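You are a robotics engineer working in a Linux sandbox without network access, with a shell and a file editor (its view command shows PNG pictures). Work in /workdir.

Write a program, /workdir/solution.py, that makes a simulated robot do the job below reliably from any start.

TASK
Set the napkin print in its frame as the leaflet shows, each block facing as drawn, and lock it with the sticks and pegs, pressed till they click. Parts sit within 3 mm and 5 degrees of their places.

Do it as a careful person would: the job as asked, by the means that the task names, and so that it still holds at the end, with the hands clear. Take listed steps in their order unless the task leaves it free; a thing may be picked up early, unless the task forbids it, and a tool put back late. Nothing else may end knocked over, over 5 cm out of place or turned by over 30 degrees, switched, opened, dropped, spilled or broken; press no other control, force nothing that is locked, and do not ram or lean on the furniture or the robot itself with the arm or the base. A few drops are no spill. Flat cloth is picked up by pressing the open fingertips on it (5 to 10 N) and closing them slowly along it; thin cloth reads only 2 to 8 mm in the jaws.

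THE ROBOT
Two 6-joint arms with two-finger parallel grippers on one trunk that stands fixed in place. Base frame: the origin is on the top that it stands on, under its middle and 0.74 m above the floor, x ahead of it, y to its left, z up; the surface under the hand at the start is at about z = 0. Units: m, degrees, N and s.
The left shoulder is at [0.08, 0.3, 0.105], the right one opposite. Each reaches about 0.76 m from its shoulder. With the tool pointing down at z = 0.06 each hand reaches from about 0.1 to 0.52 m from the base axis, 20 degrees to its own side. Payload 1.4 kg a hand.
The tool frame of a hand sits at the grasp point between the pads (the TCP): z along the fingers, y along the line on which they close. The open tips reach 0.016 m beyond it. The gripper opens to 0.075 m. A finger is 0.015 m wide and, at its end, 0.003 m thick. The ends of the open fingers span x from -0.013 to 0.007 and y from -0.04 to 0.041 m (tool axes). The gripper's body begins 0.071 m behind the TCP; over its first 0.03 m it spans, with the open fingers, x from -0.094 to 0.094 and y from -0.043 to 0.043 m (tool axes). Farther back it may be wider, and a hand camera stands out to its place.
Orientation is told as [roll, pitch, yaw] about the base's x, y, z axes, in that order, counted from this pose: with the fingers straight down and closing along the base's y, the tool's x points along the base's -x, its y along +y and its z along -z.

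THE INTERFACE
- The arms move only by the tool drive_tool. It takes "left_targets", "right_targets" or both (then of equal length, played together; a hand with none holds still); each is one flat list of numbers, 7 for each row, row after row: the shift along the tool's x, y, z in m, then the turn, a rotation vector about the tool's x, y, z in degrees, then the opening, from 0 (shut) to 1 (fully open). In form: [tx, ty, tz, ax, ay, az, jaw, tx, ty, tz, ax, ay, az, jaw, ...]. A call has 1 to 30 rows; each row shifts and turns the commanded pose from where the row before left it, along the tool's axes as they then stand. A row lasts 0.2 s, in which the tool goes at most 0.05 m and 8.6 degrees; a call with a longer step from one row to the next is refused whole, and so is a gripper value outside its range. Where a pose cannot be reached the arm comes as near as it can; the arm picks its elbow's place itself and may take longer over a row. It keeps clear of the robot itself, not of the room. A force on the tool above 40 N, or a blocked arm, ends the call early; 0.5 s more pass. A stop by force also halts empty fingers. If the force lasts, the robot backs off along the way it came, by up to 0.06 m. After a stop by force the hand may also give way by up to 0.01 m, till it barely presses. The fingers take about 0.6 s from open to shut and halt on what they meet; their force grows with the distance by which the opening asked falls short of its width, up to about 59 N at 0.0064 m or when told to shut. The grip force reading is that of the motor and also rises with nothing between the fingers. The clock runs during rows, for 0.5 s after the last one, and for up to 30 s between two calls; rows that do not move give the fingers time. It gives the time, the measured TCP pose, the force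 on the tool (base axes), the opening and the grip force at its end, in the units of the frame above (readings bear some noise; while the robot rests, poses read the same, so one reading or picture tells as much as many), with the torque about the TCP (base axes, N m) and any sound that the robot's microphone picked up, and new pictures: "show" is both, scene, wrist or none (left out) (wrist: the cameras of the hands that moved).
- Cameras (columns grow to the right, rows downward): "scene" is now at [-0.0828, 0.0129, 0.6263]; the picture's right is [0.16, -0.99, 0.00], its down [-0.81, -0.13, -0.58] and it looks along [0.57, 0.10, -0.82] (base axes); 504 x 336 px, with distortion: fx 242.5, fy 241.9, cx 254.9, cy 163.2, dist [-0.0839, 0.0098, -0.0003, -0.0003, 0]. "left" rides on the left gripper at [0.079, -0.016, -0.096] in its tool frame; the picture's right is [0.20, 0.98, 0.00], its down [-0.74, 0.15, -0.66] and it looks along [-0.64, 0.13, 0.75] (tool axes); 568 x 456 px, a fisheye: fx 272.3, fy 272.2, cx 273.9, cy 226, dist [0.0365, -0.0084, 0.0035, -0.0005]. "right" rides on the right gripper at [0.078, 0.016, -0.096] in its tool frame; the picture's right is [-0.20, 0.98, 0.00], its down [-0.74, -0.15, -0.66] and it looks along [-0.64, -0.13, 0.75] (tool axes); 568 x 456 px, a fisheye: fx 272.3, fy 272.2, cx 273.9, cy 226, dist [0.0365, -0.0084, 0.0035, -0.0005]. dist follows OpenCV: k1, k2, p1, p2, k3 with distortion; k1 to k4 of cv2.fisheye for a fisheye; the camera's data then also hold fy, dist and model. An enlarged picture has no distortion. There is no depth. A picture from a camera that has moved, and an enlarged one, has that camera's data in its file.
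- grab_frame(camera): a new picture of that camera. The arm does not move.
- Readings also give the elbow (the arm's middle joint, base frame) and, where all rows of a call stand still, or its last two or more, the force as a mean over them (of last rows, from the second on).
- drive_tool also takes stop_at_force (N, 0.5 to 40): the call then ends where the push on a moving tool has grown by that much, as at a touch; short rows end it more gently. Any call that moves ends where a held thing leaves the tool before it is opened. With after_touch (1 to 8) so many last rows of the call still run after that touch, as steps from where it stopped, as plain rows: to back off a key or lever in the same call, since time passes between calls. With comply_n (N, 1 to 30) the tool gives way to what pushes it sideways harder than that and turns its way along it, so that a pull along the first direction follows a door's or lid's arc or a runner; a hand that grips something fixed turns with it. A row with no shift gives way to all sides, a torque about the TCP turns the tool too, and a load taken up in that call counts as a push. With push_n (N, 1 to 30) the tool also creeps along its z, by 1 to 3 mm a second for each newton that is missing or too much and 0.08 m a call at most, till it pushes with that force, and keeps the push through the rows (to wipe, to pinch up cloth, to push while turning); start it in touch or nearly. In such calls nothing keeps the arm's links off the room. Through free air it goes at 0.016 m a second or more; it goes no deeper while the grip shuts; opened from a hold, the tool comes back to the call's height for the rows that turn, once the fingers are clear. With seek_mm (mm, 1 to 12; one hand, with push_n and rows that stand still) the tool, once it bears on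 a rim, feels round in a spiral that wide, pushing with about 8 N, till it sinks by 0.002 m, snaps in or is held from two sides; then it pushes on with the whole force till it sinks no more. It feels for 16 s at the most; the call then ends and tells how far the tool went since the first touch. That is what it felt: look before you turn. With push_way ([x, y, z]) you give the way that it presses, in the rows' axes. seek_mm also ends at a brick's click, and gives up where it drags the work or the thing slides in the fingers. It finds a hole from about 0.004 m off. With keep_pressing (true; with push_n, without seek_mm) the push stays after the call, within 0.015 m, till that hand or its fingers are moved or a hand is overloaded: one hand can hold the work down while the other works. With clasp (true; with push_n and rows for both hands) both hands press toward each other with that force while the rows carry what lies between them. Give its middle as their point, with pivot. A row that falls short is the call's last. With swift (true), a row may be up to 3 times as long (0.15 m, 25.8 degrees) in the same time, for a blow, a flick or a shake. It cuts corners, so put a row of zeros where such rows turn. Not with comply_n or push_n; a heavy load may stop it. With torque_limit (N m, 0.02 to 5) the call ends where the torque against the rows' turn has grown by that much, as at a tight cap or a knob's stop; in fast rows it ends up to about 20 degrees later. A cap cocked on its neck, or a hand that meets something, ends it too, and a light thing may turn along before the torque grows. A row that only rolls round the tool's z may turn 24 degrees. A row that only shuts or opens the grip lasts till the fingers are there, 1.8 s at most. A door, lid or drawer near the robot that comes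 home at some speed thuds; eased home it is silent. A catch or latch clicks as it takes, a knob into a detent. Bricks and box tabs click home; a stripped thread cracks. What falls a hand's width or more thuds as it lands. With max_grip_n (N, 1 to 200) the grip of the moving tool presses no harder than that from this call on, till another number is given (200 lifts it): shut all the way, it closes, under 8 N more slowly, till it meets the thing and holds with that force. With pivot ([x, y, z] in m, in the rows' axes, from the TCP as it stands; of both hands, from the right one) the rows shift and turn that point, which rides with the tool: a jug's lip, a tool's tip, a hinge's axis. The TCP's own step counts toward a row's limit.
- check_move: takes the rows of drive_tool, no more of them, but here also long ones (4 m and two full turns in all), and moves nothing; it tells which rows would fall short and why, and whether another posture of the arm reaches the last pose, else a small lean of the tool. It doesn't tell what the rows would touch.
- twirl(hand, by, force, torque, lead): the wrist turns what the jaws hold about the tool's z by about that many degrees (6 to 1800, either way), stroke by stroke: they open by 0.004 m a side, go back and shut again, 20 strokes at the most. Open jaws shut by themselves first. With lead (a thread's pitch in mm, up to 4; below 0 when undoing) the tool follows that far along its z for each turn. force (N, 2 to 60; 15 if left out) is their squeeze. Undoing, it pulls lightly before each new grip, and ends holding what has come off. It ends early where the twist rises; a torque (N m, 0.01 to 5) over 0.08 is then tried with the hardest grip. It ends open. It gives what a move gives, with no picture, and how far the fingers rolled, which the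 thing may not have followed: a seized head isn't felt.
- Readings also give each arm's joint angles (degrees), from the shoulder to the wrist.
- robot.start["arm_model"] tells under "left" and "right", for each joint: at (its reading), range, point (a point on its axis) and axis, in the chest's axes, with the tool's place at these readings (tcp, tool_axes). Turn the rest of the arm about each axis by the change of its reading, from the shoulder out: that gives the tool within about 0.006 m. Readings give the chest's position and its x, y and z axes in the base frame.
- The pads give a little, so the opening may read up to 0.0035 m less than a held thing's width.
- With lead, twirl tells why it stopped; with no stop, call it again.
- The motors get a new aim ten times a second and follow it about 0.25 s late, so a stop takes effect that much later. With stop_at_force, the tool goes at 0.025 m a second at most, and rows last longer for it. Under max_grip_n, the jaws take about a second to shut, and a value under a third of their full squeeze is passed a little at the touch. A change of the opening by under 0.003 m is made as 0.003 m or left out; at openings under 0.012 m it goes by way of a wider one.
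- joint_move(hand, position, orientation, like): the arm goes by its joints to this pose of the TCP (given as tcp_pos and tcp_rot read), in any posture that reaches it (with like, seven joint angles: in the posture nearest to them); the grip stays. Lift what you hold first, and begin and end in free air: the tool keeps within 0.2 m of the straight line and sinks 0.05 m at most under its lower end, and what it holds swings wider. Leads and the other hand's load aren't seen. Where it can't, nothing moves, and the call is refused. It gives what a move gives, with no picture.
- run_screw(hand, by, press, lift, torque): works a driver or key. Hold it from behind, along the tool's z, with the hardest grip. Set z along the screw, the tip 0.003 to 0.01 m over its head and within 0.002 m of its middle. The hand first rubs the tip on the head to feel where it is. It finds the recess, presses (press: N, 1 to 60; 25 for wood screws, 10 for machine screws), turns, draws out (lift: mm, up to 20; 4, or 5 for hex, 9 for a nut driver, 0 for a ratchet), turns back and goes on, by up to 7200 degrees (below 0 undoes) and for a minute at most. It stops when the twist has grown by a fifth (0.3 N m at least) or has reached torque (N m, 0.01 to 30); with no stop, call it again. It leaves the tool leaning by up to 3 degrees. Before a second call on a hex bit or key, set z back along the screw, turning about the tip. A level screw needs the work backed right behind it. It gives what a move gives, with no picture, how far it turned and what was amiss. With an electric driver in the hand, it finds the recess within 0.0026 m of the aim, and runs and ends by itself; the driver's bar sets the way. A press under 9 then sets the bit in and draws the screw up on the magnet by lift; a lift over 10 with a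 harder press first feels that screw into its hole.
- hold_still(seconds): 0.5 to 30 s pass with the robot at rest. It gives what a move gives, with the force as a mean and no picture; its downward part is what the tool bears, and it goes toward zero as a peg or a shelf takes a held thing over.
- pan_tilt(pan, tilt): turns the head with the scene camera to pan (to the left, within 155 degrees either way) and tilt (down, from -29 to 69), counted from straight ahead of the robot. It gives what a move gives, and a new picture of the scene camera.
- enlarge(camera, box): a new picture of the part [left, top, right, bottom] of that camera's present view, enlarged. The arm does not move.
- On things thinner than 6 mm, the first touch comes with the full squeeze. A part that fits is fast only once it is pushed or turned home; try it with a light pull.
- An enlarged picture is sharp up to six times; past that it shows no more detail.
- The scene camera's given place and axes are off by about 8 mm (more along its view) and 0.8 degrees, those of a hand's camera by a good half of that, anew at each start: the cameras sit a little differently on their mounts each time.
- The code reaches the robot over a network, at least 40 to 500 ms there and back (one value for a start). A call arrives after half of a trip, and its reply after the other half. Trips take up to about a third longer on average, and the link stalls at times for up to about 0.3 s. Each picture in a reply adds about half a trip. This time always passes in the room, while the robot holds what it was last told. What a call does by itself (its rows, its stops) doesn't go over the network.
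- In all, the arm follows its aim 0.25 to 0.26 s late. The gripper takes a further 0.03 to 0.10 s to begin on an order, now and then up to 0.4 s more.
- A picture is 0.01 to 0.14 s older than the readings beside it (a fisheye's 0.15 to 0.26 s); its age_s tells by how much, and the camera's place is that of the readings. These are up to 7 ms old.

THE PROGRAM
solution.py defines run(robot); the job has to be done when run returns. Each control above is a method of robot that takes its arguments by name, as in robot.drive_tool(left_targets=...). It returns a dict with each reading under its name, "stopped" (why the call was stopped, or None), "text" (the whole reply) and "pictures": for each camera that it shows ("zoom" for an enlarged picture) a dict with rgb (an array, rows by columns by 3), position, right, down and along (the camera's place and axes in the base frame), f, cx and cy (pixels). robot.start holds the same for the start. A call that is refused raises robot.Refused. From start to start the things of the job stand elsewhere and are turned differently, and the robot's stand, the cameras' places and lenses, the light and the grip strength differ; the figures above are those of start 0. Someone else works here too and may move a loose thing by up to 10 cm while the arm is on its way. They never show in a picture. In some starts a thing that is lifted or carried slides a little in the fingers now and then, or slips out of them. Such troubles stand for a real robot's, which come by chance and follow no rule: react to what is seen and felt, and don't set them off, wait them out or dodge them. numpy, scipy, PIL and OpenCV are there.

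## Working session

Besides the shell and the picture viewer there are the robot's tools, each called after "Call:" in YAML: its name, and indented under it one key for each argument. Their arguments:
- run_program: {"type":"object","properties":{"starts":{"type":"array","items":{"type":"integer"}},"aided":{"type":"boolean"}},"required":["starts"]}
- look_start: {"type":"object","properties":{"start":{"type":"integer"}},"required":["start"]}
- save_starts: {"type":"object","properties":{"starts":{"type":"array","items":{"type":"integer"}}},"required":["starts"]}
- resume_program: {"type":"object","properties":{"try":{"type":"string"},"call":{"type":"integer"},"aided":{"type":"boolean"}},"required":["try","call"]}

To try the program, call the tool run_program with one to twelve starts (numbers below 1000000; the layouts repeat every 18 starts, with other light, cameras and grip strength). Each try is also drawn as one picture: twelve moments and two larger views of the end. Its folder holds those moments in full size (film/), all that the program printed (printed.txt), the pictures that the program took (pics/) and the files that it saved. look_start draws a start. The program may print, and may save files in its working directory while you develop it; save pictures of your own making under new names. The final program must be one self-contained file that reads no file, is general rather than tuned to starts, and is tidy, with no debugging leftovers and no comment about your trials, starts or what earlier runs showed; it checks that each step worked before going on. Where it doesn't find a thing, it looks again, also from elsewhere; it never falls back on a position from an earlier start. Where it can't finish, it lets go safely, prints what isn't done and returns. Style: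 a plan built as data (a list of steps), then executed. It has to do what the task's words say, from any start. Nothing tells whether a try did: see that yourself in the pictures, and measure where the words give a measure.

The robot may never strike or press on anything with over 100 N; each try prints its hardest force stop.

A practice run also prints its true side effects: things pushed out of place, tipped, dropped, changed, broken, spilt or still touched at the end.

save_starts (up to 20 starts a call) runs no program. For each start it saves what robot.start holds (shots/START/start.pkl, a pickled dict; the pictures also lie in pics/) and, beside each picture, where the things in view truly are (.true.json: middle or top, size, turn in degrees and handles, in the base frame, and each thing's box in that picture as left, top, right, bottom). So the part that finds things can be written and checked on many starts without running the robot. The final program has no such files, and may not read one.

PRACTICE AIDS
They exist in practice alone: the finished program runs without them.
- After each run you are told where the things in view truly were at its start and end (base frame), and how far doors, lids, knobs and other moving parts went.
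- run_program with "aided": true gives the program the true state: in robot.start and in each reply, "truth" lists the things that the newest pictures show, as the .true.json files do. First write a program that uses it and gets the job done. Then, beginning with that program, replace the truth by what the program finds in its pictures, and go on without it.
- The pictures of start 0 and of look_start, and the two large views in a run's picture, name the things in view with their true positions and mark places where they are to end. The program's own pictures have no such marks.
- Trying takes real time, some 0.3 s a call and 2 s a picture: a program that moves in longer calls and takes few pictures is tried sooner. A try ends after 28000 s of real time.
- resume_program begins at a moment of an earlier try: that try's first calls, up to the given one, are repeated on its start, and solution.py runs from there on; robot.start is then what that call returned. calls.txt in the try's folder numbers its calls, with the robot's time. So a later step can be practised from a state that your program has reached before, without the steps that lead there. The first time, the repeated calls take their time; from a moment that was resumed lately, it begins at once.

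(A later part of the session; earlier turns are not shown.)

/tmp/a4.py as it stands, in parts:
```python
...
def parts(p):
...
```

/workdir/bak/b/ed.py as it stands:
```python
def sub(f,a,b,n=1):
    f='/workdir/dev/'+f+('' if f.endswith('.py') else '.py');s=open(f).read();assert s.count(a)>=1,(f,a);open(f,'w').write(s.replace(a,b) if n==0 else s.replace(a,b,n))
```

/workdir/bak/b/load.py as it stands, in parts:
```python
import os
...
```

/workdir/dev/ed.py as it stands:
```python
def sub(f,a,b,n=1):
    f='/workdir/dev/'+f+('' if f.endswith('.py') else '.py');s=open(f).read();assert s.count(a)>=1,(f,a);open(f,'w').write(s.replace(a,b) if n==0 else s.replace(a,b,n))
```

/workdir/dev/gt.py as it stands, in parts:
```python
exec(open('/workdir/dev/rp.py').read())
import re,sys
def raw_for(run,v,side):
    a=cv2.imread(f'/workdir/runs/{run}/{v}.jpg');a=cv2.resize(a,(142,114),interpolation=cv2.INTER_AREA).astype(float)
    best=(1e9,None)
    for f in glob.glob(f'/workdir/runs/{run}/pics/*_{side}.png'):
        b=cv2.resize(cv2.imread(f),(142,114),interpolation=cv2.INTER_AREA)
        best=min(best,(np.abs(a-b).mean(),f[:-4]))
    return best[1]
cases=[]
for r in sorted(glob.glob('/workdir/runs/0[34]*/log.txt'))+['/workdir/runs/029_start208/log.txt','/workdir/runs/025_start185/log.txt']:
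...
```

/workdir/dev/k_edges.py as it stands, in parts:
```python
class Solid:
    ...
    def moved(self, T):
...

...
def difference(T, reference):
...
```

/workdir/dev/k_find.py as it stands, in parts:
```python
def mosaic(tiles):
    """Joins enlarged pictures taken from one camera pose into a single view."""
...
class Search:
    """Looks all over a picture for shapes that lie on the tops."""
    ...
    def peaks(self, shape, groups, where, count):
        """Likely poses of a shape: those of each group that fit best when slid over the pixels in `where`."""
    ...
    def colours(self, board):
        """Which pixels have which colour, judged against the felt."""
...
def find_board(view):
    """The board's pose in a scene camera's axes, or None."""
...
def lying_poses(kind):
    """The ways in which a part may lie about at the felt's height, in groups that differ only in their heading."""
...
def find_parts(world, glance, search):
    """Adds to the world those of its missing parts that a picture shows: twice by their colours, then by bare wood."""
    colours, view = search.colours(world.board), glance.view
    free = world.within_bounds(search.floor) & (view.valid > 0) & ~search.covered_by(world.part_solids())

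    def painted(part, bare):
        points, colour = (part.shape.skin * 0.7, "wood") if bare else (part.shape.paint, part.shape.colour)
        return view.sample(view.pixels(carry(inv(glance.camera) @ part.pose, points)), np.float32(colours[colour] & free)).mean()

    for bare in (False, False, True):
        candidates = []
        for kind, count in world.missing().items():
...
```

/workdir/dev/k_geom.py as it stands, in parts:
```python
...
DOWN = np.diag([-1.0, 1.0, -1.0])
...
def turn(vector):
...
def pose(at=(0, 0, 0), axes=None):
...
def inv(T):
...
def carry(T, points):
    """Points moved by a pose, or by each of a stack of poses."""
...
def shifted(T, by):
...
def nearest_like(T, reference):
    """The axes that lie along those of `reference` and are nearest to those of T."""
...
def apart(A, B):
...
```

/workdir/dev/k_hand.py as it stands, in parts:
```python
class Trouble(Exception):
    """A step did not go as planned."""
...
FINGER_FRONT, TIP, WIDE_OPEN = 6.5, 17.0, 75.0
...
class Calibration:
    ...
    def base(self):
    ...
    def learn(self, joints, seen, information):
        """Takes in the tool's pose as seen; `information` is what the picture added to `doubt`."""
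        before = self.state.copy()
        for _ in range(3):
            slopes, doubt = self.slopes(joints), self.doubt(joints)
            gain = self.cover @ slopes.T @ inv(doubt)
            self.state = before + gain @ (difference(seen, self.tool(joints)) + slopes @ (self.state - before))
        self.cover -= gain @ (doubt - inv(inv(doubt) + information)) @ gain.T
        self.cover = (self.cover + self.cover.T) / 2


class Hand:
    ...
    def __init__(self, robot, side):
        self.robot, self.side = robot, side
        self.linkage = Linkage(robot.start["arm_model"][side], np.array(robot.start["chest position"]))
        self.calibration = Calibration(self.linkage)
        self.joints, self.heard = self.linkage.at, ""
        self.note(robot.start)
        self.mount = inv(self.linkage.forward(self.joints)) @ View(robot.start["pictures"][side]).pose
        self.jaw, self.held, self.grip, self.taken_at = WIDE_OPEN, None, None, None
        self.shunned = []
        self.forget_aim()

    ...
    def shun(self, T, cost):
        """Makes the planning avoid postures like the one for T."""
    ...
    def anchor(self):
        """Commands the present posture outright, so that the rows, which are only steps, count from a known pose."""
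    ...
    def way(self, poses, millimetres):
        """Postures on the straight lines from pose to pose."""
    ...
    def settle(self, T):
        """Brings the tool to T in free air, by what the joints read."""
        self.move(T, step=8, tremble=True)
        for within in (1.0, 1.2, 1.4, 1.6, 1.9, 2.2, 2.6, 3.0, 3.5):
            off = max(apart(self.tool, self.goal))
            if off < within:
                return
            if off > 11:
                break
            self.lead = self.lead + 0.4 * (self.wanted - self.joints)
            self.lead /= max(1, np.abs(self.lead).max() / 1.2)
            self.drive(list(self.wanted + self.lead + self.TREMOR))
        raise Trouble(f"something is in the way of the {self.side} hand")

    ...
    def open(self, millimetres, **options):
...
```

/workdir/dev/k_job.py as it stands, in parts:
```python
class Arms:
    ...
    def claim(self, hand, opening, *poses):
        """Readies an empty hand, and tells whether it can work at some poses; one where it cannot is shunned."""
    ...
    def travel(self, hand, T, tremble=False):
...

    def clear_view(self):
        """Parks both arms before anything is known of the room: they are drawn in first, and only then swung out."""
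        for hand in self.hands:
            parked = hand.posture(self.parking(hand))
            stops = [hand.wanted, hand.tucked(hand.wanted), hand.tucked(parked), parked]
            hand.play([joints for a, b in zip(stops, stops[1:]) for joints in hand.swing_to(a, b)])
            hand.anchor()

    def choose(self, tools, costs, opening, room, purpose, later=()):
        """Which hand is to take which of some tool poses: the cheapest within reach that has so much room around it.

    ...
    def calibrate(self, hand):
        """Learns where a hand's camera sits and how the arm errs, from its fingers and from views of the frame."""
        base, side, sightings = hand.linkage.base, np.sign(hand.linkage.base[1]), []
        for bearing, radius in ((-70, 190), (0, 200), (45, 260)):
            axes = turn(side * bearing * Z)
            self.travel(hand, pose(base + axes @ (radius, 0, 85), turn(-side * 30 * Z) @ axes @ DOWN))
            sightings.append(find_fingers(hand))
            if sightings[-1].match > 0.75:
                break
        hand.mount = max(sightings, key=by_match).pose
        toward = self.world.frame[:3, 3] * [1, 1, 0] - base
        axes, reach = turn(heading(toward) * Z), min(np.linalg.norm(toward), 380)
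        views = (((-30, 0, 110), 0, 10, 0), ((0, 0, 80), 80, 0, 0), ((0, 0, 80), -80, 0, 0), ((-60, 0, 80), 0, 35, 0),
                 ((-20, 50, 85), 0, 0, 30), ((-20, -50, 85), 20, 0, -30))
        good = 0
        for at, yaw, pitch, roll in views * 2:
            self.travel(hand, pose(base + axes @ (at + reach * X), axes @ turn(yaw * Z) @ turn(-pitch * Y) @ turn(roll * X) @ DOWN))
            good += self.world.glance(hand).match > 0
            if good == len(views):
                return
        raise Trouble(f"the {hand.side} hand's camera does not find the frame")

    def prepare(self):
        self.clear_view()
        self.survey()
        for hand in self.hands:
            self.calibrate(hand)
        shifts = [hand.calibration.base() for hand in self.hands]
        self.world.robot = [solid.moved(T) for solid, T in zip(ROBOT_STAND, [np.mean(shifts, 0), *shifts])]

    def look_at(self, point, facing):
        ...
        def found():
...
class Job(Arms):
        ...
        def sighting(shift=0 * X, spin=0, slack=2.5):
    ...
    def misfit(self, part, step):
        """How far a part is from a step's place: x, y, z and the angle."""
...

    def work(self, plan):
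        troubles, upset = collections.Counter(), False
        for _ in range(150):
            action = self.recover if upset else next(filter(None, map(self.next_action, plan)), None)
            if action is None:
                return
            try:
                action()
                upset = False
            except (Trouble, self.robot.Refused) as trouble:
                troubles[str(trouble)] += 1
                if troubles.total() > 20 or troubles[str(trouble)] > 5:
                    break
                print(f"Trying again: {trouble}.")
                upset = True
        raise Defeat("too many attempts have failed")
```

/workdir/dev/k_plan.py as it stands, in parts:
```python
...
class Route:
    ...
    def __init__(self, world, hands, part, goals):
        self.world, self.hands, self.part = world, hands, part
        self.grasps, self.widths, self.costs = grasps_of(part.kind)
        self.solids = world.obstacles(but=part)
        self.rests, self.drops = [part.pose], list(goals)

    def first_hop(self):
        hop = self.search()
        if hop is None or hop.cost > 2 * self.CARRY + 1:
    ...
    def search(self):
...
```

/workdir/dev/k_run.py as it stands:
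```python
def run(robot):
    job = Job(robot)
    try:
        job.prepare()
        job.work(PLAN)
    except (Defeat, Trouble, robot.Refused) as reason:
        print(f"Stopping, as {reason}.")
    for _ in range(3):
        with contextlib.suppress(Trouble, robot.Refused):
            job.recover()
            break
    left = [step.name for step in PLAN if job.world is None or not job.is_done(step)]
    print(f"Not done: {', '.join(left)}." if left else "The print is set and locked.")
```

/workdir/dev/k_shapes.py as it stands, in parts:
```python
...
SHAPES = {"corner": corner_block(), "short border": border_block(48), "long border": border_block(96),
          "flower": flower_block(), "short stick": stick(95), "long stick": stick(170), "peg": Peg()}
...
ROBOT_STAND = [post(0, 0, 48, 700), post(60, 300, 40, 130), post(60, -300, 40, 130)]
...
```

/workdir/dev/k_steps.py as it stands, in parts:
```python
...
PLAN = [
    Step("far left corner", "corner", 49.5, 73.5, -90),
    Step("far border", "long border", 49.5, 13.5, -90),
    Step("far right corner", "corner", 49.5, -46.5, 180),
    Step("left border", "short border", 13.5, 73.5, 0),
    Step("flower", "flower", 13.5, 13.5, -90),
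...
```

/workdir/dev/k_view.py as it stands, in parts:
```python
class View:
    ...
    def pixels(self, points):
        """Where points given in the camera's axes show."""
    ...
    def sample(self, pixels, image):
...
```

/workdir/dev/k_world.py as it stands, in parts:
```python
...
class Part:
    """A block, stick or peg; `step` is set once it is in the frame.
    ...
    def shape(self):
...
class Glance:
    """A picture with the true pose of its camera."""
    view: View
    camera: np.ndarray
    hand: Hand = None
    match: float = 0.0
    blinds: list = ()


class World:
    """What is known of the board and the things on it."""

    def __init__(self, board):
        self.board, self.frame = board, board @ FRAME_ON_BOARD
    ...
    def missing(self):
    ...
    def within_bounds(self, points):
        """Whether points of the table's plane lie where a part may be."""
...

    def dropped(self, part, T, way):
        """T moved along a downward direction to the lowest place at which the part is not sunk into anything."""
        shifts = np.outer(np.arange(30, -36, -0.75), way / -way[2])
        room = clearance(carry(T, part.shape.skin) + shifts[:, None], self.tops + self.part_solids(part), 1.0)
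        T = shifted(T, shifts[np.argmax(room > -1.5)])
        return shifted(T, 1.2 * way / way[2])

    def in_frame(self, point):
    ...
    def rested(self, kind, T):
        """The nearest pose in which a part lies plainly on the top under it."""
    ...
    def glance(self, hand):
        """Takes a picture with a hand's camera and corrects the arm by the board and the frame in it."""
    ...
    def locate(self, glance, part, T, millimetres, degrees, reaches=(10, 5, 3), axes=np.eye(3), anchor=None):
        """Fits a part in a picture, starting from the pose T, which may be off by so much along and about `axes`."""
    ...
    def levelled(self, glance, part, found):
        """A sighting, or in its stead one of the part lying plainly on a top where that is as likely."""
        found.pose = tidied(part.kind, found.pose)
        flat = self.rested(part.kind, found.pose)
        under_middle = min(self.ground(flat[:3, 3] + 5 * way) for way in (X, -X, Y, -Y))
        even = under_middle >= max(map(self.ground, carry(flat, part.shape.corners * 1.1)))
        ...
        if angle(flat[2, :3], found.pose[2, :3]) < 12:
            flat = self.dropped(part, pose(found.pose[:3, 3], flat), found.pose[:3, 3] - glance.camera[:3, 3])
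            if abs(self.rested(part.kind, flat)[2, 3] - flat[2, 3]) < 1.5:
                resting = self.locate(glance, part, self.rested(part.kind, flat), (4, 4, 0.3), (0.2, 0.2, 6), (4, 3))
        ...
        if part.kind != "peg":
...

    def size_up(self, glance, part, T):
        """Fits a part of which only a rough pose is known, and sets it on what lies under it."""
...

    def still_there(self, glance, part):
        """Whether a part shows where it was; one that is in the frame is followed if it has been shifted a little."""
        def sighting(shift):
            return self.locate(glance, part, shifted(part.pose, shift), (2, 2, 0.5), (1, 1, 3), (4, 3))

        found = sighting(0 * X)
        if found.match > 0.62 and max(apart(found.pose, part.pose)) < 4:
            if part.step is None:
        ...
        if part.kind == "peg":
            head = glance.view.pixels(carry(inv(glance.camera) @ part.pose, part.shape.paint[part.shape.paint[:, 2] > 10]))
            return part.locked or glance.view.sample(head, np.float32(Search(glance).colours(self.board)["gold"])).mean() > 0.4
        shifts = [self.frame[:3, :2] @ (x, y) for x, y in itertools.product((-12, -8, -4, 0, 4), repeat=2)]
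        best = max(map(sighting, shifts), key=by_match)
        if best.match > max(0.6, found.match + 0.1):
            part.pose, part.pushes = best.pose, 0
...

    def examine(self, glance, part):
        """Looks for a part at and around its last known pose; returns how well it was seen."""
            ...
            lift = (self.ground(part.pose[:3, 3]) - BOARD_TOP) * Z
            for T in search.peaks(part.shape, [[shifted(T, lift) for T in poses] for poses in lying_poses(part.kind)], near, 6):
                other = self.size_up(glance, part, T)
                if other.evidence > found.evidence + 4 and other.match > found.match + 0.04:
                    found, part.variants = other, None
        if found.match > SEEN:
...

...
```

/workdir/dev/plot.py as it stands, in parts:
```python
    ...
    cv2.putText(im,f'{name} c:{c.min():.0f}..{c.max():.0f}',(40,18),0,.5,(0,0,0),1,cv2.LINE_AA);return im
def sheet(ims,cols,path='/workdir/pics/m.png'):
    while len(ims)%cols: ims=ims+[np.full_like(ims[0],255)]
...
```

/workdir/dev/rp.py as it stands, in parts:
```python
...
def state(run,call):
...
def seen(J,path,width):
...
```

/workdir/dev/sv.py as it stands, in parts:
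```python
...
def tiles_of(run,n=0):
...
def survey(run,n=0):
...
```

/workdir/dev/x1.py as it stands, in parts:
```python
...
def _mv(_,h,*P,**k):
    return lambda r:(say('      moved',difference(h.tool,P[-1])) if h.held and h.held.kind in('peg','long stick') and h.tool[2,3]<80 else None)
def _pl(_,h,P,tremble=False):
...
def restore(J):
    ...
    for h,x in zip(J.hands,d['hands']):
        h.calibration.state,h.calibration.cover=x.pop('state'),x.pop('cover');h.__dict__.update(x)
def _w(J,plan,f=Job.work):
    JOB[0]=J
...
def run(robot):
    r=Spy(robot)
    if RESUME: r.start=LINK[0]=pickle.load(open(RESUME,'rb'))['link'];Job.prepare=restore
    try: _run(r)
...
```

```bash
cd /workdir; grep -n "" runs/043_start254/log.txt | grep -v "lag\|glance" | awk -F: '$1>175 && $1<290' | grep -v "row 1 (row" | cut -c1-200; echo; grep -B32 -A30 "settle off 758" runs/043_start260/log.txt | grep -v "lag" | cut -c1-200
```

```text
176:FETCH near left corner call 299 t 542.2 cpu 55
177:  pick corner left cost 3.6 at [166.2 145.8  16.5] lean 12 15 tip 16.5 to [-30.5  73.5  21.5] final
179:    anchor right 302 [-2.9  2.9 -4.8  0.5 -0.1 -0.2] -> [-1.2  0.3 -0.3 -0.  -0.   0. ]
182:    examine corner 0.66 [-0.2 -0.4 -0.2 -0.3  1.2 -0.5]  v042
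184:    examine corner 0.72 [ 0.4  0.4 -0.5 -0.7  0.4 -0.8]  v043
187:    grip 0.82 [-0.1  0.  -0.9 -0.2  2.9 -0.1] w 22.7 v044
189:    grip 0.82 [-0.   0.1 -0.3  0.1 -0.9  0.1] w 22.7 v045
191:    examine corner 0.81 [-2.3  0.4  0.  -0.   0.   1.3]  v046
192:    misfit near left corner [-9.  -0.4  0.   1.1]
193:PUSH near left corner (np.int64(0),) call 328
194:    chose left push the near left corner [235.4 123.1  23.9] z [ 20.8  -0.1 -97.8] y [97.8 -0.5 20.8] 0.1
197:      bear [ 2. -0.  0.] tip off [ 2.8  0.6 -0.2] force [-2.2 -0.2 -1.1]   40.3
199:    examine corner 0.79 [ 0.1 -0.3 -0.  -0.  -0.   1. ]  v047
200:    misfit near left corner [ 0.1 -0.6 -0.   1. ]
201:FETCH near border call 340 t 620.9 cpu 63
202:  pick long border left cost 3.1 at [395.2 232.9  20.6] lean 0 0 tip 16.1 to [-30.7  13.1  21.5] final
205:    examine long border 0.79 [-0.6 -0.9  0.1 -0.  -0.  -0.5]  v048
207:    examine long border 0.81 [ 0.6  0.2  0.  -0.  -0.   0.5]  v049
210:    grip 0.78 [ 0.7 -0.2 -1.  -0.1 -0.4  0.3] w 22.7 v050
212:    grip 0.75 [-0.4  0.1  0.5 -0.2 -0.6  0.2] w 22.7 v051
214:    examine long border 0.74 [-2.1  0.7  0.  -0.   0.  -1. ]  v052
215:    misfit near border [-7.7 -0.3  0.   1.3]
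216:PUSH near border (np.int64(0),) call 366
217:    chose left push the near border [235.5  63.2  23.9] z [ 20.8  -0.1 -97.8] y [97.8 -0.5 20.8] 0.1
220:      bear [ 2. -0.  0.] tip off [ 2.7  0.5 -0.8] force [-1.8  0.3 -0.8]   39.7
222:    examine long border 0.8 [ 0.5  0.3 -0.1 -0.  -0.  -0.3]  v053
223:    misfit near border [ 0.5 -0.  -0.1  0.3]
224:FETCH near right corner call 379 t 684.1 cpu 65
225:  pick corner right cost 8.1 at [161.  256.4  11.8] lean 45 25 tip 8.6 to [140.   30.   14.9] stage
227:  barred right [153.2 252.1  20.6] [ 89.  52.  58.  40. 129.  50.]
228:FETCH near right corner call 384 t 697.2 cpu 66
229:  pick corner right cost 10.3 at [161.  256.4  11.8] lean 30 30 tip 7.9 to [ -25.  -165.    11.8] stage
232:    examine corner 0.79 [-0.8  0.7 -0.  -0.   0.   2.3]  v054
234:    examine corner 0.89 [ 0.1  0.1 -0.  -0.   0.   0.4]  v055
235:      NEW 394 right hand out of reach, approached as far as the arm can row 4 (row 4: the arm would meet the other arm; short by 0.008 m and 1.0 degrees)
245:   settle off 403 [-2.3 -2.1 -4.1 -0.7 -0.  -0.1] q [ 77.6  59.4  39.7  54.7  70.2 -40.9] want [ 77.3  59.4  39.   54.8  69.9 -41.2] time: 727.9 left_tcp_pos: [-0.0035, 0.6198, 0.1276] left_tcp_ro
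246:   !! pick Trouble('something is in the way of the right hand')
247:   !! fetch Trouble('something is in the way of the right hand')
249:    anchor right 405 [ 0. -0. -0.  0. -0.  0.] -> [ 0.7 -0.1  0.1 -0.  -0.1 -0. ]
251:SURVEY 418 missing {} placed 8 v056
252:FETCH near right corner call 418 t 745.4 cpu 75
253:  pick corner left cost 10.3 at [160.3 257.1  11.8] lean 30 40 tip 11.8 to [-25.  165.   14.9] stage
254:  barred left [153.  252.7  26.5] [ 56. -44. 154.  65. 123.  86.]
255:FETCH near right corner call 420 t 755.9 cpu 76
256:  pick corner left cost 10.8 at [160.3 257.1  11.8] lean 30 40 tip 7.9 to [-25.  165.   14.9] stage
257:  barred left [154.9 253.9  22.6] [ 97. -20. 157.  60. 116. -49.]
258:FETCH near right corner call 421 t 755.9 cpu 78
259:  pick corner right cost 11.1 at [160.3 257.1  11.8] lean 30 30 tip 7.9 to [ -25.  -165.    11.8] stage
262:    examine corner 0.79 [-0.2  0.   0.   0.  -0.   0.9]  v057
264:    examine corner 0.87 [ 0.1 -0.2  0.  -0.   0.   0.1]  v058
265:      NEW 432 right hand out of reach, approached as far as the arm can row 4 (row 4: the arm would meet the other arm; short by 0.006 m and 1.0 degrees)
275:   settle off 441 [-2.6 -2.3 -4.2 -0.8  0.3 -0.2] q [ 77.5  59.9  38.7  55.6  69.6 -41.8] want [ 77.3  59.8  38.1  55.6  69.5 -42.2] time: 789.8 left_tcp_pos: [-0.0043, 0.6192, 0.1273] left_tcp_ro
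276:   !! pick Trouble('something is in the way of the right hand')
277:   !! fetch Trouble('something is in the way of the right hand')
279:    anchor right 443 [ 0. -0. -0.  0. -0. -0.] -> [ 1.   0.1  0.5  0.  -0.1 -0. ]
281:SURVEY 456 missing {} placed 8 v059
282:FETCH near right corner call 456 t 807.3 cpu 87
283:  pick corner left cost 11.3 at [160.2 257.   11.8] lean 0 0 tip 7.3 to [140.   30.   11.8] stage
286:    examine corner 0.78 [ 0.7 -0.4 -0.   0.  -0.  -4.1]  v060
288:    examine corner 0.74 [ 0.1  0.5  0.  -0.   0.   0.6]  v061

      glance r 624 0.72 [ 1.2 -1.3 -0.  -0.1 -0.1 -0.2]
    grip 0.71 [ 0.6 -0.6 -0.2 -0.  -1.2  0.1] w 19.5 v081
      glance r 634 0.75 [-0.9  0.1  0.3 -0.1  0.   0. ]
    examine peg 0.85 [-1.1 -2.4 -0.1 -0.   0.  -1. ]  v082
FETCH near peg call 634 t 1269.8 cpu 134
  pick peg left cost 4.9 at [380.4  -4.7  16.9] lean 20 60 tip 16.0 to [-51.8  13.   26.4] final
      glance l 644 0.85 [ 1.5 -0.2  1.1 -0.1 -0.4  0.2]
    examine peg 0.84 [-0.7 -0.4 -0.   0.  -0.   0.3]  v083
      glance l 650 0.83 [ 1.4  0.3  0.3 -0.1 -0.3  0. ]
    examine peg 0.82 [ 0.1  1.   0.1 -0.   0.   0.5]  v084
      glance l 660 0.0 [0. 0. 0. 0. 0. 0.]
    grip 0.79 [ 1.2  0.   1.   0.2  1.8 -0.3] w 19.5 v085
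    sight 0.41 0.8 [0. 0. 0. 0. 0. 0.] v086
      height over 9.2 [-4.9  7.5]
      bear [ -0.  -0. -12.] tip off [-0.8  2.1 -0.6] force [ 0.4  0.4 10.8]  [-57.4  22.7  34.1] 65.7
      bear [-0. -0. -2.] tip off [-1.1  1.6  1.6] force [-2.1 -0.3 -1.4]  [-57.7  22.1  36.2] 67.8
      height over 9.8 [-5.9  9. ]
    sight 0.22 0.8 [0. 0. 0. 0. 0. 0.] v087
      bear [ -0.  -0. -12.] tip off [-2.1  2.9 -1.3] force [-1.2 -1.  10.2]  [-54.   16.2  31.2] 65.9
      bear [ -0.  -0. -12.] tip off [-1.3  3.  -1.2] force [ 2.6 -0.5 11.1]  [-55.4  16.2  31.3] 65.9
      bear [ -0.  -0. -12.] tip off [-1.8  2.9 -1.2] force [-0.5 -1.7 11.4]  [-54.8  14.2  31.2] 65.9
      bear [ -0.  -0. -12.] tip off [-4.   3.3 -1.2] force [ 0.   0.6 10.1]  [-56.9  18.5  31.2] 65.9
      bear [ -0.  -0. -12.] tip off [-4.2  3.8 -1.1] force [-1.7  0.5  9.8]  [-53.8  17.2  31.3] 66.0
      bear [ -0.  -0. -12.] tip off [-3.5  4.4 -1. ] force [-1.2 -0.4  9.6]  [-54.2  15.7  31.4] 66.1
      bear [ -0.  -0. -12.] tip off [-3.4  4.9 -1.4] force [-1.9 -0.8  9.3]  [-54.   20.1  31. ] 65.7
      bear [ -0.  -0. -12.] tip off [-4.3  3.9 -1.3] force [0.2 0.5 9.5]  [-59.7  15.2  31.1] 65.8
      bear [ -0.  -0. -12.] tip off [-4.5  4.3 -1.5] force [ 4.3  0.8 10.8]  [-59.9  19.6  30.9] 65.6
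      bear [ -0.  -0. -12.] tip off [-4.6  3.4  1.6] force [-1.7  1.1  9.9]  [-61.1  16.6  34.1] 68.7
   settle off 758 [-4.   1.   1.   0.4  0.6  0. ] q [ 32.9  -5.  133.7  46.9  30.9 -85.7] want [ 32.6  -4.3 133.3  46.5  30.9 -86.3] time: 1604.7 left_tcp_pos: [0.194, 0.0701, 0.065] left_tcp_rot: [1.
   !! fetch Trouble('something is in the way of the left hand')
    anchor left 760 [-6.   1.7  2.6  0.3  0.1 -0.2] -> [-1.7  1.2 -1.8  0.4  0.3 -0.2]
SURVEY 780 missing {} placed 11 v088
FETCH near peg call 780 t 1626.9 cpu 149
  pick peg left cost 3.8 at [375.4   1.9  17. ] lean 35 45 tip 16.5 to [-51.8  13.   26.4] final
      glance l 787 0.88 [ 1.4  0.7  0.6  0.1 -0.4  0.1]
    examine peg 0.8 [-0.5 -0.1 -0.1 -0.   0.  -0.7]  v089
      glance l 791 0.85 [ 1.6  0.2  0.4 -0.  -0.3  0.1]
    examine peg 0.81 [ 0.1  0.2  0.  -0.   0.  -0. ]  v090
      glance l 798 0.64 [ 1.3  1.3 -1.6  0.3 -0.2  0.1]
    grip 0.88 [-1.2  0.2  1.   0.   0.1 -0. ] w 19.5 v091
    sight 0.54 0.8 [ 2.1  3.1  1.1  0.4 -0.6  0. ] v092
      height over 7.7 [-1.   6.6]
      bear [ -0.  -0. -12.] tip off [ 0.2  1.1 -0.1] force [ 3.5 -0.3 14.2]  [-52.7  20.8  33.1] 66.5
      bear [-0. -0. -2.] tip off [-0.   0.   1.3] force [0.  0.1 2.1]  [-53.   19.6  34.4] 67.8
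      height over 8.0 [-1.2  6.6]
    sight 0.65 0.79 [ 1.4  0.1  0.   1.  -1.3 -0. ] v093
      bear [ -0.  -0. -12.] tip off [ 1.   1.4 -3.3] force [-2.9  1.8  8.7]  [-50.9  14.5  29.2] 63.6
      bear [ -0.  -0. -10.] tip off [ 0.7  1.1 -0. ] force [-0.3  0.4 10.6]  [-51.1  14.1  29.3] 63.6
      bear [ -0.  -0. -15.] tip off [ 0.7  1.3 -1.5] force [ 1.4 -0.  16.5]  [-51.6  13.8  27.9] 62.3
      NEW 820 heard snap
      bear [ -0.  -0. -20.] tip off [ 1.1  2.6 -3.2] force [ 0.3 -0.4 20.4] snap [-51.2  14.7  24.9] 59.3
      bear [0. 0. 0.] tip off [-0.2 -0.5  1.9] force [0.4 1.  0.2] snap [-52.1  12.5  26.9] 61.2
FETCH right peg call 823 t 1741.2 cpu 151
  pick peg right cost 4.5 at [ 440.3 -273.7    8. ] lean 35 45 tip 7.5 to [ 13.  -75.8  26.4] final
```

```bash
cd /workdir; cat > /tmp/t.py <<'E'
exec(open('/workdir/dev/rp.py').read())
src=open('/workdir/dev/gt.py').read();exec(src[src.index('def raw_for'):src.index('cases=[]')])
run='043_start252';J=state(run,503);W=J.world
g=seen(J,raw_for(run,'v070','left'),0);print(g.match)
p=[p for p in W.parts if p.kind=='long stick'][0];st=p.step
place=W.frame@st.pose
p.pose=shifted(pose(p.pose[:3,3],nearest_like(p.pose,place)),-J.misfit(p,st)[0]*W.frame[:3,0]);T0=p.pose
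f=W.locate(g,p,p.pose,(3,3,1.5),(3,3,5));print('free',f.match,f.count,difference(f.pose,T0))
f=W.levelled(g,p,f);print('lev',f.match,difference(f.pose,T0))
f=W.locate(g,p,p.pose,(2,2,.5),(1,1,3),(4,3));print('tight',f.match,f.count,difference(f.pose,T0))
S=Search(g);c=S.colours(W.board)
def painted(T): return g.view.sample(g.view.pixels(carry(inv(g.camera)@T,p.shape.paint)),np.float32(c['brown'])).mean()
print(painted(T0));p.step=None;print(W.examine(g,p),difference(p.pose,T0),painted(p.pose))
cv2.imwrite('/workdir/pics/m.png',np.hstack([g.view.rgb[...,::-1],np.uint8(c['brown'])[...,None].repeat(3,2)*255]))
E
python /tmp/t.py
```

```text
0.6920639977750973
free 0.6786106050110421 66 [ 0.6 -0.   0.  -0.7 -1.1 -0.5]
lev 0.4786106050110421 [ 0.6 -0.   0.  -0.7 -1.1 -0.5]
tight 0.8011320007931039 96 [ 0.6  0.  -0.  -0.3 -1.3 -0.4]
0.4411621
0.606735680001762 [ -14.7    0.7    7.5 -137.1   -7.8  110.5] 0.0
```

View /workdir/pics/m.png

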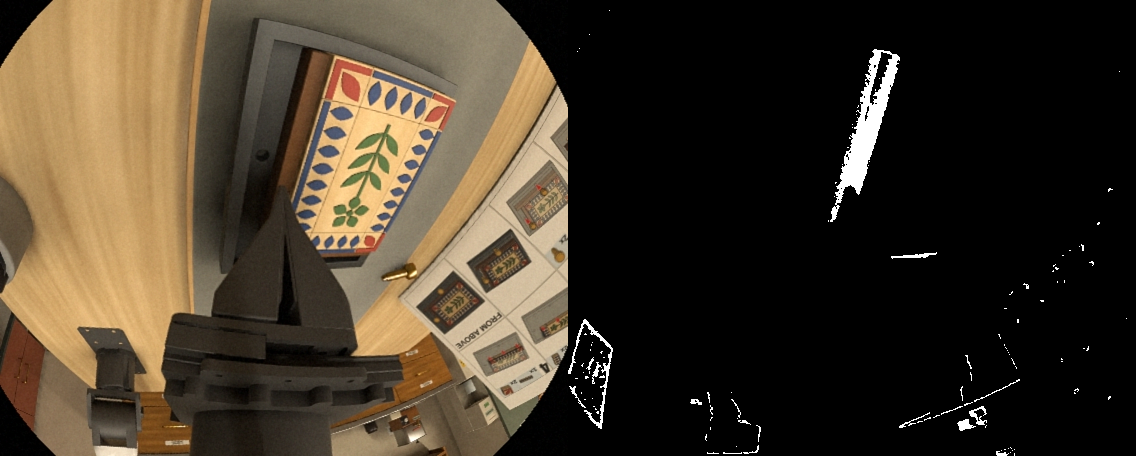

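```bash
cd /workdir; PYTHONPATH=/workdir/dev python3 - <<'E'
from ed import sub
sub('k_world','''    def dropped(self, part, T, way):
        """T moved along a downward direction to the lowest place at which the part is not sunk into anything."""''','''    def dropped(self, part, T, way, slack=1.5):
        """T moved along a downward direction to the lowest place at which the part is sunk into nothing by over `slack`."""''')
sub('k_world','''        T = shifted(T, shifts[np.argmax(room > -1.5)])
        return shifted(T, 1.2 * way / way[2])''','''        return shifted(T, shifts[np.argmax(room > -slack)] + (slack - 0.3) * way / way[2])''')
sub('k_world','''            flat = self.dropped(part, pose(found.pose[:3, 3], flat), found.pose[:3, 3] - glance.camera[:3, 3])
''','''            flat = self.dropped(part, pose(found.pose[:3, 3], flat), found.pose[:3, 3] - glance.camera[:3, 3], 3.2)
''')
sub('k_world','''            head = glance.view.pixels(carry(inv(glance.camera) @ part.pose, part.shape.paint[part.shape.paint[:, 2] > 10]))
            return part.locked or glance.view.sample(head, np.float32(Search(glance).colours(self.board)["gold"])).mean() > 0.4
''','''            head = carry(part.pose, part.shape.paint[part.shape.paint[:, 2] > 10])
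            return part.locked or glance.share(head, Search(glance).colours(self.board)["gold"]) > 0.4
''')
sub('k_world','''    blinds: list = ()

''','''    blinds: list = ()

    def share(self, points, marked):
        """What share of some points shows at marked pixels."""
        return self.view.sample(self.view.pixels(carry(inv(self.camera), points)), np.float32(marked)).mean()

''')
sub('k_world','''            for T in search.peaks(part.shape, [[shifted(T, lift) for T in poses] for poses in lying_poses(part.kind)], near, 6):
                other = self.size_up(glance, part, T)
                if other.evidence > found.evidence + 4 and other.match > found.match + 0.04:
''','''            colour = search.colours(self.board)[part.shape.colour] | isinstance(part.shape, Block)
            for T in search.peaks(part.shape, [[shifted(T, lift) for T in poses] for poses in lying_poses(part.kind)], near, 6):
                other = self.size_up(glance, part, T)
                before, after = (glance.share(carry(sighting.pose, part.shape.paint), colour) for sighting in (found, other))
                if other.evidence > found.evidence + 4 and other.match > found.match + 0.04 and after >= before / 2:
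''')
sub('k_find','''        return view.sample(view.pixels(carry(inv(glance.camera) @ part.pose, points)), np.float32(colours[colour] & free)).mean()''','''        return glance.share(carry(part.pose, points), colours[colour] & free)''')
sub('k_find','''    colours, view = search.colours(world.board), glance.view
    free = world.within_bounds(search.floor) & (view.valid > 0)''','''    colours = search.colours(world.board)
    free = world.within_bounds(search.floor) & (glance.view.valid > 0)''')
sub('k_hand','''            if off > 11:
                break
''','''            if barred := "would meet" in self.reply["text"]:
                self.shun(T, 3.0)
            if barred or off > 11:
                break
''')
sub('k_hand','''        self.shunned = []
''','''        self.shunned, self.calibrated = [], False
''')
sub('k_job','''        good = 0
        for at, yaw, pitch, roll in views * 2:
            self.travel(hand, pose(base + axes @ (at + reach * X), axes @ turn(yaw * Z) @ turn(-pitch * Y) @ turn(roll * X) @ DOWN))
            good += self.world.glance(hand).match > 0
            if good == len(views):
                return
        raise Trouble(f"the {hand.side} hand's camera does not find the frame")

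    def prepare(self):
        self.clear_view()
        self.survey()
        for hand in self.hands:
            self.calibrate(hand)
        shifts = [hand.calibration.base() for hand in self.hands]
        self.world.robot = [solid.moved(T) for solid, T in zip(ROBOT_STAND, [np.mean(shifts, 0), *shifts])]
''','''        good = 0
        for at, yaw, pitch, roll in views * 2:
            T = pose(base + axes @ (at + reach * X), axes @ turn(yaw * Z) @ turn(-pitch * Y) @ turn(roll * X) @ DOWN)
            if good < len(views) and self.claim(hand, WIDE_OPEN, T):
                self.travel(hand, T)
                good += self.world.glance(hand).match > 0
        if good < 4:
            raise Trouble(f"the {hand.side} hand's camera does not find the frame")
        hand.calibrated, shifts = True, [each.calibration.base() for each in self.hands]
        self.world.robot = [solid.moved(T) for solid, T in zip(ROBOT_STAND, [np.mean(shifts, 0), *shifts])]
''')
sub('k_job','''    def work(self, plan):
        troubles, upset = collections.Counter(), False
        for _ in range(150):
            action = self.recover if upset else next(filter(None, map(self.next_action, plan)), None)
''','''    def agenda(self, plan):
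        """All that is still to be done, as functions to call, in their order."""
        if self.world is None:
            yield self.first_look
        yield from (functools.partial(self.calibrate, hand) for hand in self.hands if not hand.calibrated)
        yield from filter(None, map(self.next_action, plan))

    def work(self, plan):
        troubles, upset = collections.Counter(), False
        for _ in range(150):
            action = self.recover if upset else next(self.agenda(plan), None)
''')
sub('k_job','''    def clear_view(self):
        """Parks both arms before anything is known of the room: they are drawn in first, and only then swung out."""''','''    def first_look(self):
        """Parks both arms before anything is known of the room, drawing them in before they swing out, and looks."""''')
sub('k_job','''            hand.anchor()

    def choose''','''            hand.anchor()
        self.survey()

    def choose''')
sub('k_run','''        job.prepare()
        job.work(PLAN)
    except (Defeat, Trouble, robot.Refused) as reason:''','''        job.work(PLAN)
    except Defeat as reason:''')
sub('k_plan','''        self.rests, self.drops = [part.pose], list(goals)
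''','''        self.rests, self.drops = [part.pose], list(goals)
        # The long stick's hold has to be known well, so it is laid down first if it lies askew.
        self.haste = 8.0 * (part.kind == "long stick" and max(apart(part.pose, world.rested(part.kind, part.pose))) > 1.5)
''')
sub('k_plan','''            for _ in range(3):
                after = leave + (extra + np.append(to_go, 0)[leads_to])''','''            for finishing in (0, 0, self.haste):
                after = leave + (extra + np.append(to_go, finishing)[leads_to])''')
E
python - <<'E'
import re
s=open('/workdir/dev/x1.py').read()
s=s.replace("h.__dict__.update(x)\ndef _w","h.__dict__.update(x);h.calibrated=True\ndef _w").replace("Job.prepare=restore","Job.first_look=restore")
open('/workdir/dev/x1.py','w').write(s)
E
grep -n "calibrated\|first_look" dev/x1.py; cat dev/sv.py; cat >> /tmp/t.py <<'E'
E
python /tmp/t.py
```

```text
102:        h.calibration.state,h.calibration.cover=x.pop('state'),x.pop('cover');h.__dict__.update(x);h.calibrated=True
110:    if RESUME: r.start=LINK[0]=pickle.load(open(RESUME,'rb'))['link'];Job.first_look=restore
"""offline survey of the first overview of runs; python sv.py run..."""
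import sys,time
exec(open('/workdir/dev/rp.py').read())
def tiles_of(run,n=0):
    p=f'/workdir/runs/{run}/survey.pkl'
    if os.path.exists(p): return pickle.load(open(p,'rb'))['tiles']
    fs=sorted(glob.glob(f'/workdir/runs/{run}/pics/*.png'));i=[k for k,f in enumerate(fs) if 'scene' in f and '000_' not in f][n];out=[]
    for f in fs[i+1:]:
        if 'zoom' not in f: break
        out.append(pic(f[:-4]))
    return out
def survey(run,n=0):
    view=mosaic(tiles_of(run,n));s=find_board(view);W=World(board_on_table(view.pose,s));W.head=W.board@inv(s)
    g=Glance(view,W.head);S=Search(g);W.leaflet=find_leaflet(W,S);find_parts(W,g,S);return W,g
if len(sys.argv)>1:
  for run in sys.argv[1:]:
    t=time.time();i=int(run.split('start')[1]);W,g=survey(run);B=board_of(i)@inv(W.board);B=board_of(i)@inv(W.board);out=[]
    for p in W.parts:
        at=carry(B,p.pose[:3,3]);c=[(np.array(x['centre'])*1000-at) for x in truth(i) if KIND.get(x['name'])==p.kind]
        e=min(c,key=np.linalg.norm) if c else np.full(3,99)
        if 'stick' in p.kind or np.linalg.norm(e)>4: out.append(f"{p.kind} {e} up {p.pose[2,:3].round(2).tolist()} m {W.locate(g,p,p.pose,1,1,(3,)).match:.2f}")
    print(run,i%18,dict(W.missing()),out,round(time.time()-t),flush=True)
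0.6920639977750973
free 0.6786106050110421 66 [ 0.6 -0.   0.  -0.7 -1.1 -0.5]
lev 0.7477150841852835 [ 0.6  0.1  0.  -0.  -0.1 -0.5]
tight 0.8011320007931039 96 [ 0.6  0.  -0.  -0.3 -1.3 -0.4]
0.4411621
0.7477150841852835 [ 0.6  0.1  0.  -0.  -0.1 -0.5] 0.31875
```

```bash
cd /workdir; (timeout 560 python dev/sv.py 043_start252 043_start253 043_start254 043_start255 043_start256 043_start257 043_start258 043_start259 043_start260 > /tmp/a.txt 2>&1 &) ; timeout 560 python dev/sv.py 041_start235 041_start237 041_start238 041_start242 041_start246 041_start249 036_start218 036_start220 036_start223 029_start208 > /tmp/b.txt 2>&1; sleep 5; cat /tmp/a.txt /tmp/b.txt | cut -c1-330
```

```text
043_start252 0 {} ['long stick [-0.8  0.   0.1] up [-0.0, -0.0, 1.0] m 0.91', 'short stick [-1.1  0.4  0. ] up [-0.0, -0.0, 1.0] m 0.92'] 24
043_start253 1 {} ['long stick [-0.7  0.4  0.1] up [0.0, -0.0, 1.0] m 0.91', 'short stick [-1.5  1.5  0.4] up [-0.14, 0.03, 0.99] m 0.93'] 29
043_start254 2 {} ['long stick [-1.   0.6  0.1] up [0.0, 1.0, 0.0] m 0.83', 'short stick [-0.   1.2  0. ] up [0.0, 0.0, 1.0] m 0.93', 'corner [3.8 2.  3.4] up [0.0, 0.0, 1.0] m 0.75', 'peg [ 5.4 -0.3 -6.8] up [-0.95, 0.0, -0.31] m 0.78'] 22
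043_start255 3 {} ['long stick [-0.4  0.5  0.1] up [-0.0, -0.0, 1.0] m 0.93', 'short stick [0.2 1.2 0. ] up [0.0, 1.0, -0.0] m 0.91'] 31
043_start256 4 {} ['long stick [-0.4  0.4  0.1] up [-0.0, -0.0, 1.0] m 0.91', 'short stick [ 2.8 -0.8 -1.1] up [-0.17, 0.06, 0.98] m 0.67'] 31
043_start257 5 {} ['long stick [-0.2  0.1  0. ] up [-0.0, -0.0, 1.0] m 0.89', 'short stick [-0.7  1.1  0. ] up [-0.0, -0.0, 1.0] m 0.78'] 32
043_start258 6 {} ['long stick [-0.4  0.4 -0.8] up [-0.02, 0.08, 1.0] m 0.88', 'short stick [-1.   1.3  0.3] up [-0.15, -0.03, 0.99] m 0.91'] 31
043_start259 7 {} ['long stick [-0.3  0.2  0.1] up [-0.0, -0.0, 1.0] m 0.92', 'short stick [ 0.8  0.3 -0.8] up [-0.12, -0.04, 0.99] m 0.75'] 29
043_start260 8 {} ['long stick [-0.4 -0.2  0.1] up [0.0, -0.0, 1.0] m 0.86', 'short stick [0.6 1.  0. ] up [0.0, 0.0, 1.0] m 0.95'] 40
041_start235 1 {} ['long stick [-0.8  0.3  0.1] up [0.0, -0.0, 1.0] m 0.88', 'short stick [-1.6  1.5  0.6] up [-0.14, 0.03, 0.99] m 0.92'] 33
041_start237 3 {} ['long stick [-0.3  0.5  0.1] up [-0.0, -0.0, 1.0] m 0.93', 'short stick [0.2 1.2 0. ] up [0.0, 1.0, -0.0] m 0.92'] 30
041_start238 4 {} ['long stick [-0.4  0.4  0.1] up [-0.0, -0.0, 1.0] m 0.89', 'short stick [ 1.   1.4 -0.7] up [-0.15, 0.1, 0.98] m 0.72'] 35
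041_start242 8 {} ['long stick [-0.4 -0.2  0.1] up [0.0, -0.0, 1.0] m 0.83', 'short stick [0.4 1.  0. ] up [0.0, 0.0, 1.0] m 0.95'] 31
041_start246 12 {} ['long stick [-0.8  0.1  0.1] up [0.0, -0.0, 1.0] m 0.89', 'short stick [0.6 0.7 0. ] up [-0.0, -0.0, 1.0] m 0.82'] 30
041_start249 15 {} ['long stick [-0.3  0.   0. ] up [-0.0, -0.0, 1.0] m 0.90', 'short stick [0.3 0.8 0. ] up [0.0, 1.0, 0.0] m 0.78'] 27
036_start218 2 {} ['long stick [-0.9  0.6  0.1] up [-0.0, 1.0, -0.0] m 0.81', 'short stick [0. 1. 0.] up [0.0, 0.0, 1.0] m 0.82', 'corner [4.  2.1 3.4] up [0.0, -0.0, 1.0] m 0.74'] 34
036_start220 4 {} ['long stick [-0.5  0.3  0.1] up [-0.0, -0.0, 1.0] m 0.93', 'short stick [ 1.   1.2 -0.9] up [-0.15, 0.1, 0.98] m 0.74'] 38
036_start223 7 {} ['long stick [-0.5  0.2  0. ] up [-0.0, -0.0, 1.0] m 0.92', 'short stick [-0.8  1.3 -0.1] up [0.12, -0.1, 0.99] m 0.79'] 28
029_start208 10 {} ['long stick [-0.3  0.3  0.1] up [0.0, -0.0, 1.0] m 0.91', 'short stick [ 0.4  1.8 -0.5] up [0.12, -0.17, 0.98] m 0.93'] 24
```

```bash
cd /workdir; cat > /tmp/t2.py <<'E'
import sys;sys.argv=sys.argv[:1]
exec(open('/workdir/dev/sv.py').read())
run='043_start252'
for n,call in ((1,529),(3,611)):
    J=state(run,call);W=J.world;view=mosaic(tiles_of(run,n));W.head=W.board@inv(find_board(view));g=Glance(view,W.head)
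    W.parts=[p for p in W.parts if p.kind!='long stick'];find_parts(W,g,Search(g));p=W.parts[-1];print(p.kind,J.misfit(p,PLAN[10]),p.pose[2,:3]*57)
E
python /tmp/t2.py
```

```text
long stick [-1.9 -0.5  3.8  5.7] [-3.4 -4.1 56.8]
peg [ 170.9 -385.7  -10.9   80.5] [-56.1   0.    9.9]
```

```bash
cd /workdir; cat > /tmp/t2.py <<'E'
import sys;sys.argv=sys.argv[:1]
exec(open('/workdir/dev/sv.py').read())
run='043_start252'
J=state(run,529);W=J.world;view=mosaic(tiles_of(run,1));W.head=W.board@inv(find_board(view));g=Glance(view,W.head)
W.parts=[p for p in W.parts if p.kind!='long stick'];print(W.missing())
f0=World.levelled
def lev(s,g,p,f):
    m,T=f.match,f.pose;r=f0(s,g,p,f)
    if p.kind=='long stick' and m>.5:
        mf=lambda T:J.misfit(Part(p.kind,T),PLAN[10])
        print(round(m,2),f.count,mf(T),'->',round(r.match,2),r.count,mf(r.pose))
    return r
World.levelled=lev
find_parts(W,g,Search(g));p=W.parts.pop()
r=W.locate(g,p,W.frame@PLAN[10].pose,(4,4,.3),(.2,.2,6),(4,3));p.pose=r.pose;print(r.match,r.count,J.misfit(p,PLAN[10]))
for q in W.parts:
    if q.step: print(q.step.name,J.misfit(q,q.step))
E
python /tmp/t2.py
```

```text
Counter({'long stick': 1})
0.68 237 [-8.8  0.2 19.7 80.7] -> 0.48 237 [-8.8  0.2 19.7 80.7]
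0.73 217 [-1.9 -0.5  3.8  5.7] -> 0.53 217 [-1.9 -0.5  3.8  5.7]
0.51 226 [ -6.  -36.3  14.4  80.8] -> 0.31 226 [ -6.  -36.3  14.4  80.8]
0.63 222 [ -4.1 -13.    9.1   4.2] -> 0.43 222 [ -4.1 -13.    9.1   4.2]
0.56 226 [ -7.  -25.2  16.2  81.1] -> 0.36 226 [ -7.  -25.2  16.2  81.1]
0.51 226 [ -6.2 -32.3  14.7  81.3] -> 0.31 226 [ -6.2 -32.3  14.7  81.3]
0.92 223 [-19.7  -3.8  14.5  17.1] -> 0.72 223 [-19.7  -3.8  14.5  17.1]
0.8091145838113685 164 [ 0.6 -0.5 -0.   0.3]
flower [ 0.2 -0.3  0.   0.1]
far border [-0.2  0.7  0.   0.5]
near border [ 0.4 -0.5 -0.   0.2]
right border [ 0.1 -0.1  0.   0.1]
left border [-0.8  0.2 -0.   0.3]
short stick [-0.5  0.9 -0.1  0.4]
far right corner [-0.1 -2.   0.   1.7]
far left corner [-0.5  0.3 -0.   1. ]
near left corner [-1.1 -0.  -0.   0.4]
near right corner [-1.1  0.6 -0.   0.1]
```

```bash
cd /workdir; PYTHONPATH=/workdir/dev python3 - <<'E'
from ed import sub
sub('k_world','''            flat = self.dropped(part, pose(found.pose[:3, 3], flat), found.pose[:3, 3] - glance.camera[:3, 3], 3.2)
''','''            at = found.pose[:3, 3]
            flat = self.dropped(part, pose(at, flat), at - glance.camera[:3, 3], 3.2 if self.in_frame(at) else 1.5)
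''')
sub('k_world','''    def still_there(self, glance, part):
        """Whether a part shows where it was; one that is in the frame is followed if it has been shifted a little."""
        def sighting(shift):
            return self.locate(glance, part, shifted(part.pose, shift), (2, 2, 0.5), (1, 1, 3), (4, 3))

        found = sighting(0 * X)
''','''    def slid(self, glance, part, shifts=(-12, -8, -4, 0, 4)):
        """The best sighting of a part that may have slid a little along the frame's axes."""
        starts = [shifted(part.pose, self.frame[:3, :2] @ shift) for shift in itertools.product(shifts, repeat=2)]
        return max((self.locate(glance, part, T, (2, 2, 0.5), (1, 1, 3), (4, 3)) for T in starts), key=by_match)

    def still_there(self, glance, part):
        """Whether a part shows where it was; one that is in the frame is followed if it has been shifted a little."""
        found = self.slid(glance, part, [0])
''')
sub('k_world','''        shifts = [self.frame[:3, :2] @ (x, y) for x, y in itertools.product((-12, -8, -4, 0, 4), repeat=2)]
        best = max(map(sighting, shifts), key=by_match)
''','''        best = self.slid(glance, part)
''')
sub('k_find','''    """Adds to the world those of its missing parts that a picture shows: twice by their colours, then by bare wood."""
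    colours = search.colours(world.board)
''','''    """Adds to the world those of its missing parts that a picture shows.

    Sticks are first looked for at their places; then all parts anywhere, twice by their colours and once by bare wood.
    """
    colours = search.colours(world.board)
    for step in PLAN:
        if "stick" in step.kind and step.kind in world.missing():
            found = world.slid(glance, Part(step.kind, world.frame @ step.pose))
            if found.match > 0.65 and glance.share(carry(found.pose, SHAPES[step.kind].paint), colours["brown"]) > 0.6:
                world.parts.append(Part(step.kind, found.pose))
''')
E
cat > /tmp/t2.py <<'E'
import sys;sys.argv=sys.argv[:1]
exec(open('/workdir/dev/sv.py').read())
run='043_start252'
for n,call in ((1,529),(2,554),(3,611),(4,632)):
    J=state(run,call);W=J.world;view=mosaic(tiles_of(run,n));W.head=W.board@inv(find_board(view));g=Glance(view,W.head)
    W.parts=[p for p in W.parts if 'stick' not in p.kind];find_parts(W,g,Search(g))
    for p in W.parts[-2:]: print(n,p.kind,J.misfit(p,PLAN[9+(p.kind=='long stick')]),p.pose[2,:3]*57,W.slid(g,p,[0]).match)
E
python /tmp/t2.py; python dev/sv.py 043_start254 036_start218 | cut -c1-330; python /tmp/t.py
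```

```text
1 short stick [-0.4  0.2 -0.   0.5] [-0.3 -0.3 57. ] 0.9451951200761687
1 long stick [ 0.3 -0.5 -0.2  2.9] [-0.  -2.8 56.9] 0.7059151070988438
2 short stick [-0.5  0.2 -0.   0.5] [-0.4 -0.3 57. ] 0.9475444281870407
2 long stick [ 0.3 -0.5 -0.2  2.9] [-0.  -2.8 56.9] 0.713276332748154
3 short stick [ 3.8  0.4 -0.   0.3] [ 0.  -0.1 57. ] 0.7940661244510744
3 long stick [1.3 1.8 0.1 1.8] [ 0.3 -0.6 57. ] 0.7765313559736929
4 short stick [-1.6  0.4 -0.1  0.6] [-0.4 -0.1 57. ] 0.9225431591842596
4 long stick [1.3 1.9 0.1 1.8] [ 0.3 -0.6 57. ] 0.7855761200731006
043_start254 2 {} ['long stick [-1.   0.6  0.1] up [0.0, 1.0, 0.0] m 0.83', 'short stick [-0.   1.2  0. ] up [0.0, 0.0, 1.0] m 0.93', 'corner [3.8 2.  3.4] up [0.0, 0.0, 1.0] m 0.75', 'peg [ 5.4 -0.3 -6.8] up [-0.95, 0.0, -0.31] m 0.78'] 22
036_start218 2 {} ['long stick [-0.9  0.6  0.1] up [-0.0, 1.0, -0.0] m 0.81', 'short stick [0. 1. 0.] up [0.0, 0.0, 1.0] m 0.82', 'corner [4.  2.1 3.4] up [0.0, -0.0, 1.0] m 0.74'] 33
0.6920639977750973
free 0.6786106050110421 66 [ 0.6 -0.   0.  -0.7 -1.1 -0.5]
lev 0.7477150841852835 [ 0.6  0.1  0.  -0.  -0.1 -0.5]
tight 0.8011320007931039 96 [ 0.6  0.  -0.  -0.3 -1.3 -0.4]
0.4411621
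0.7477150841852835 [ 0.6  0.1  0.  -0.  -0.1 -0.5] 0.31875
```

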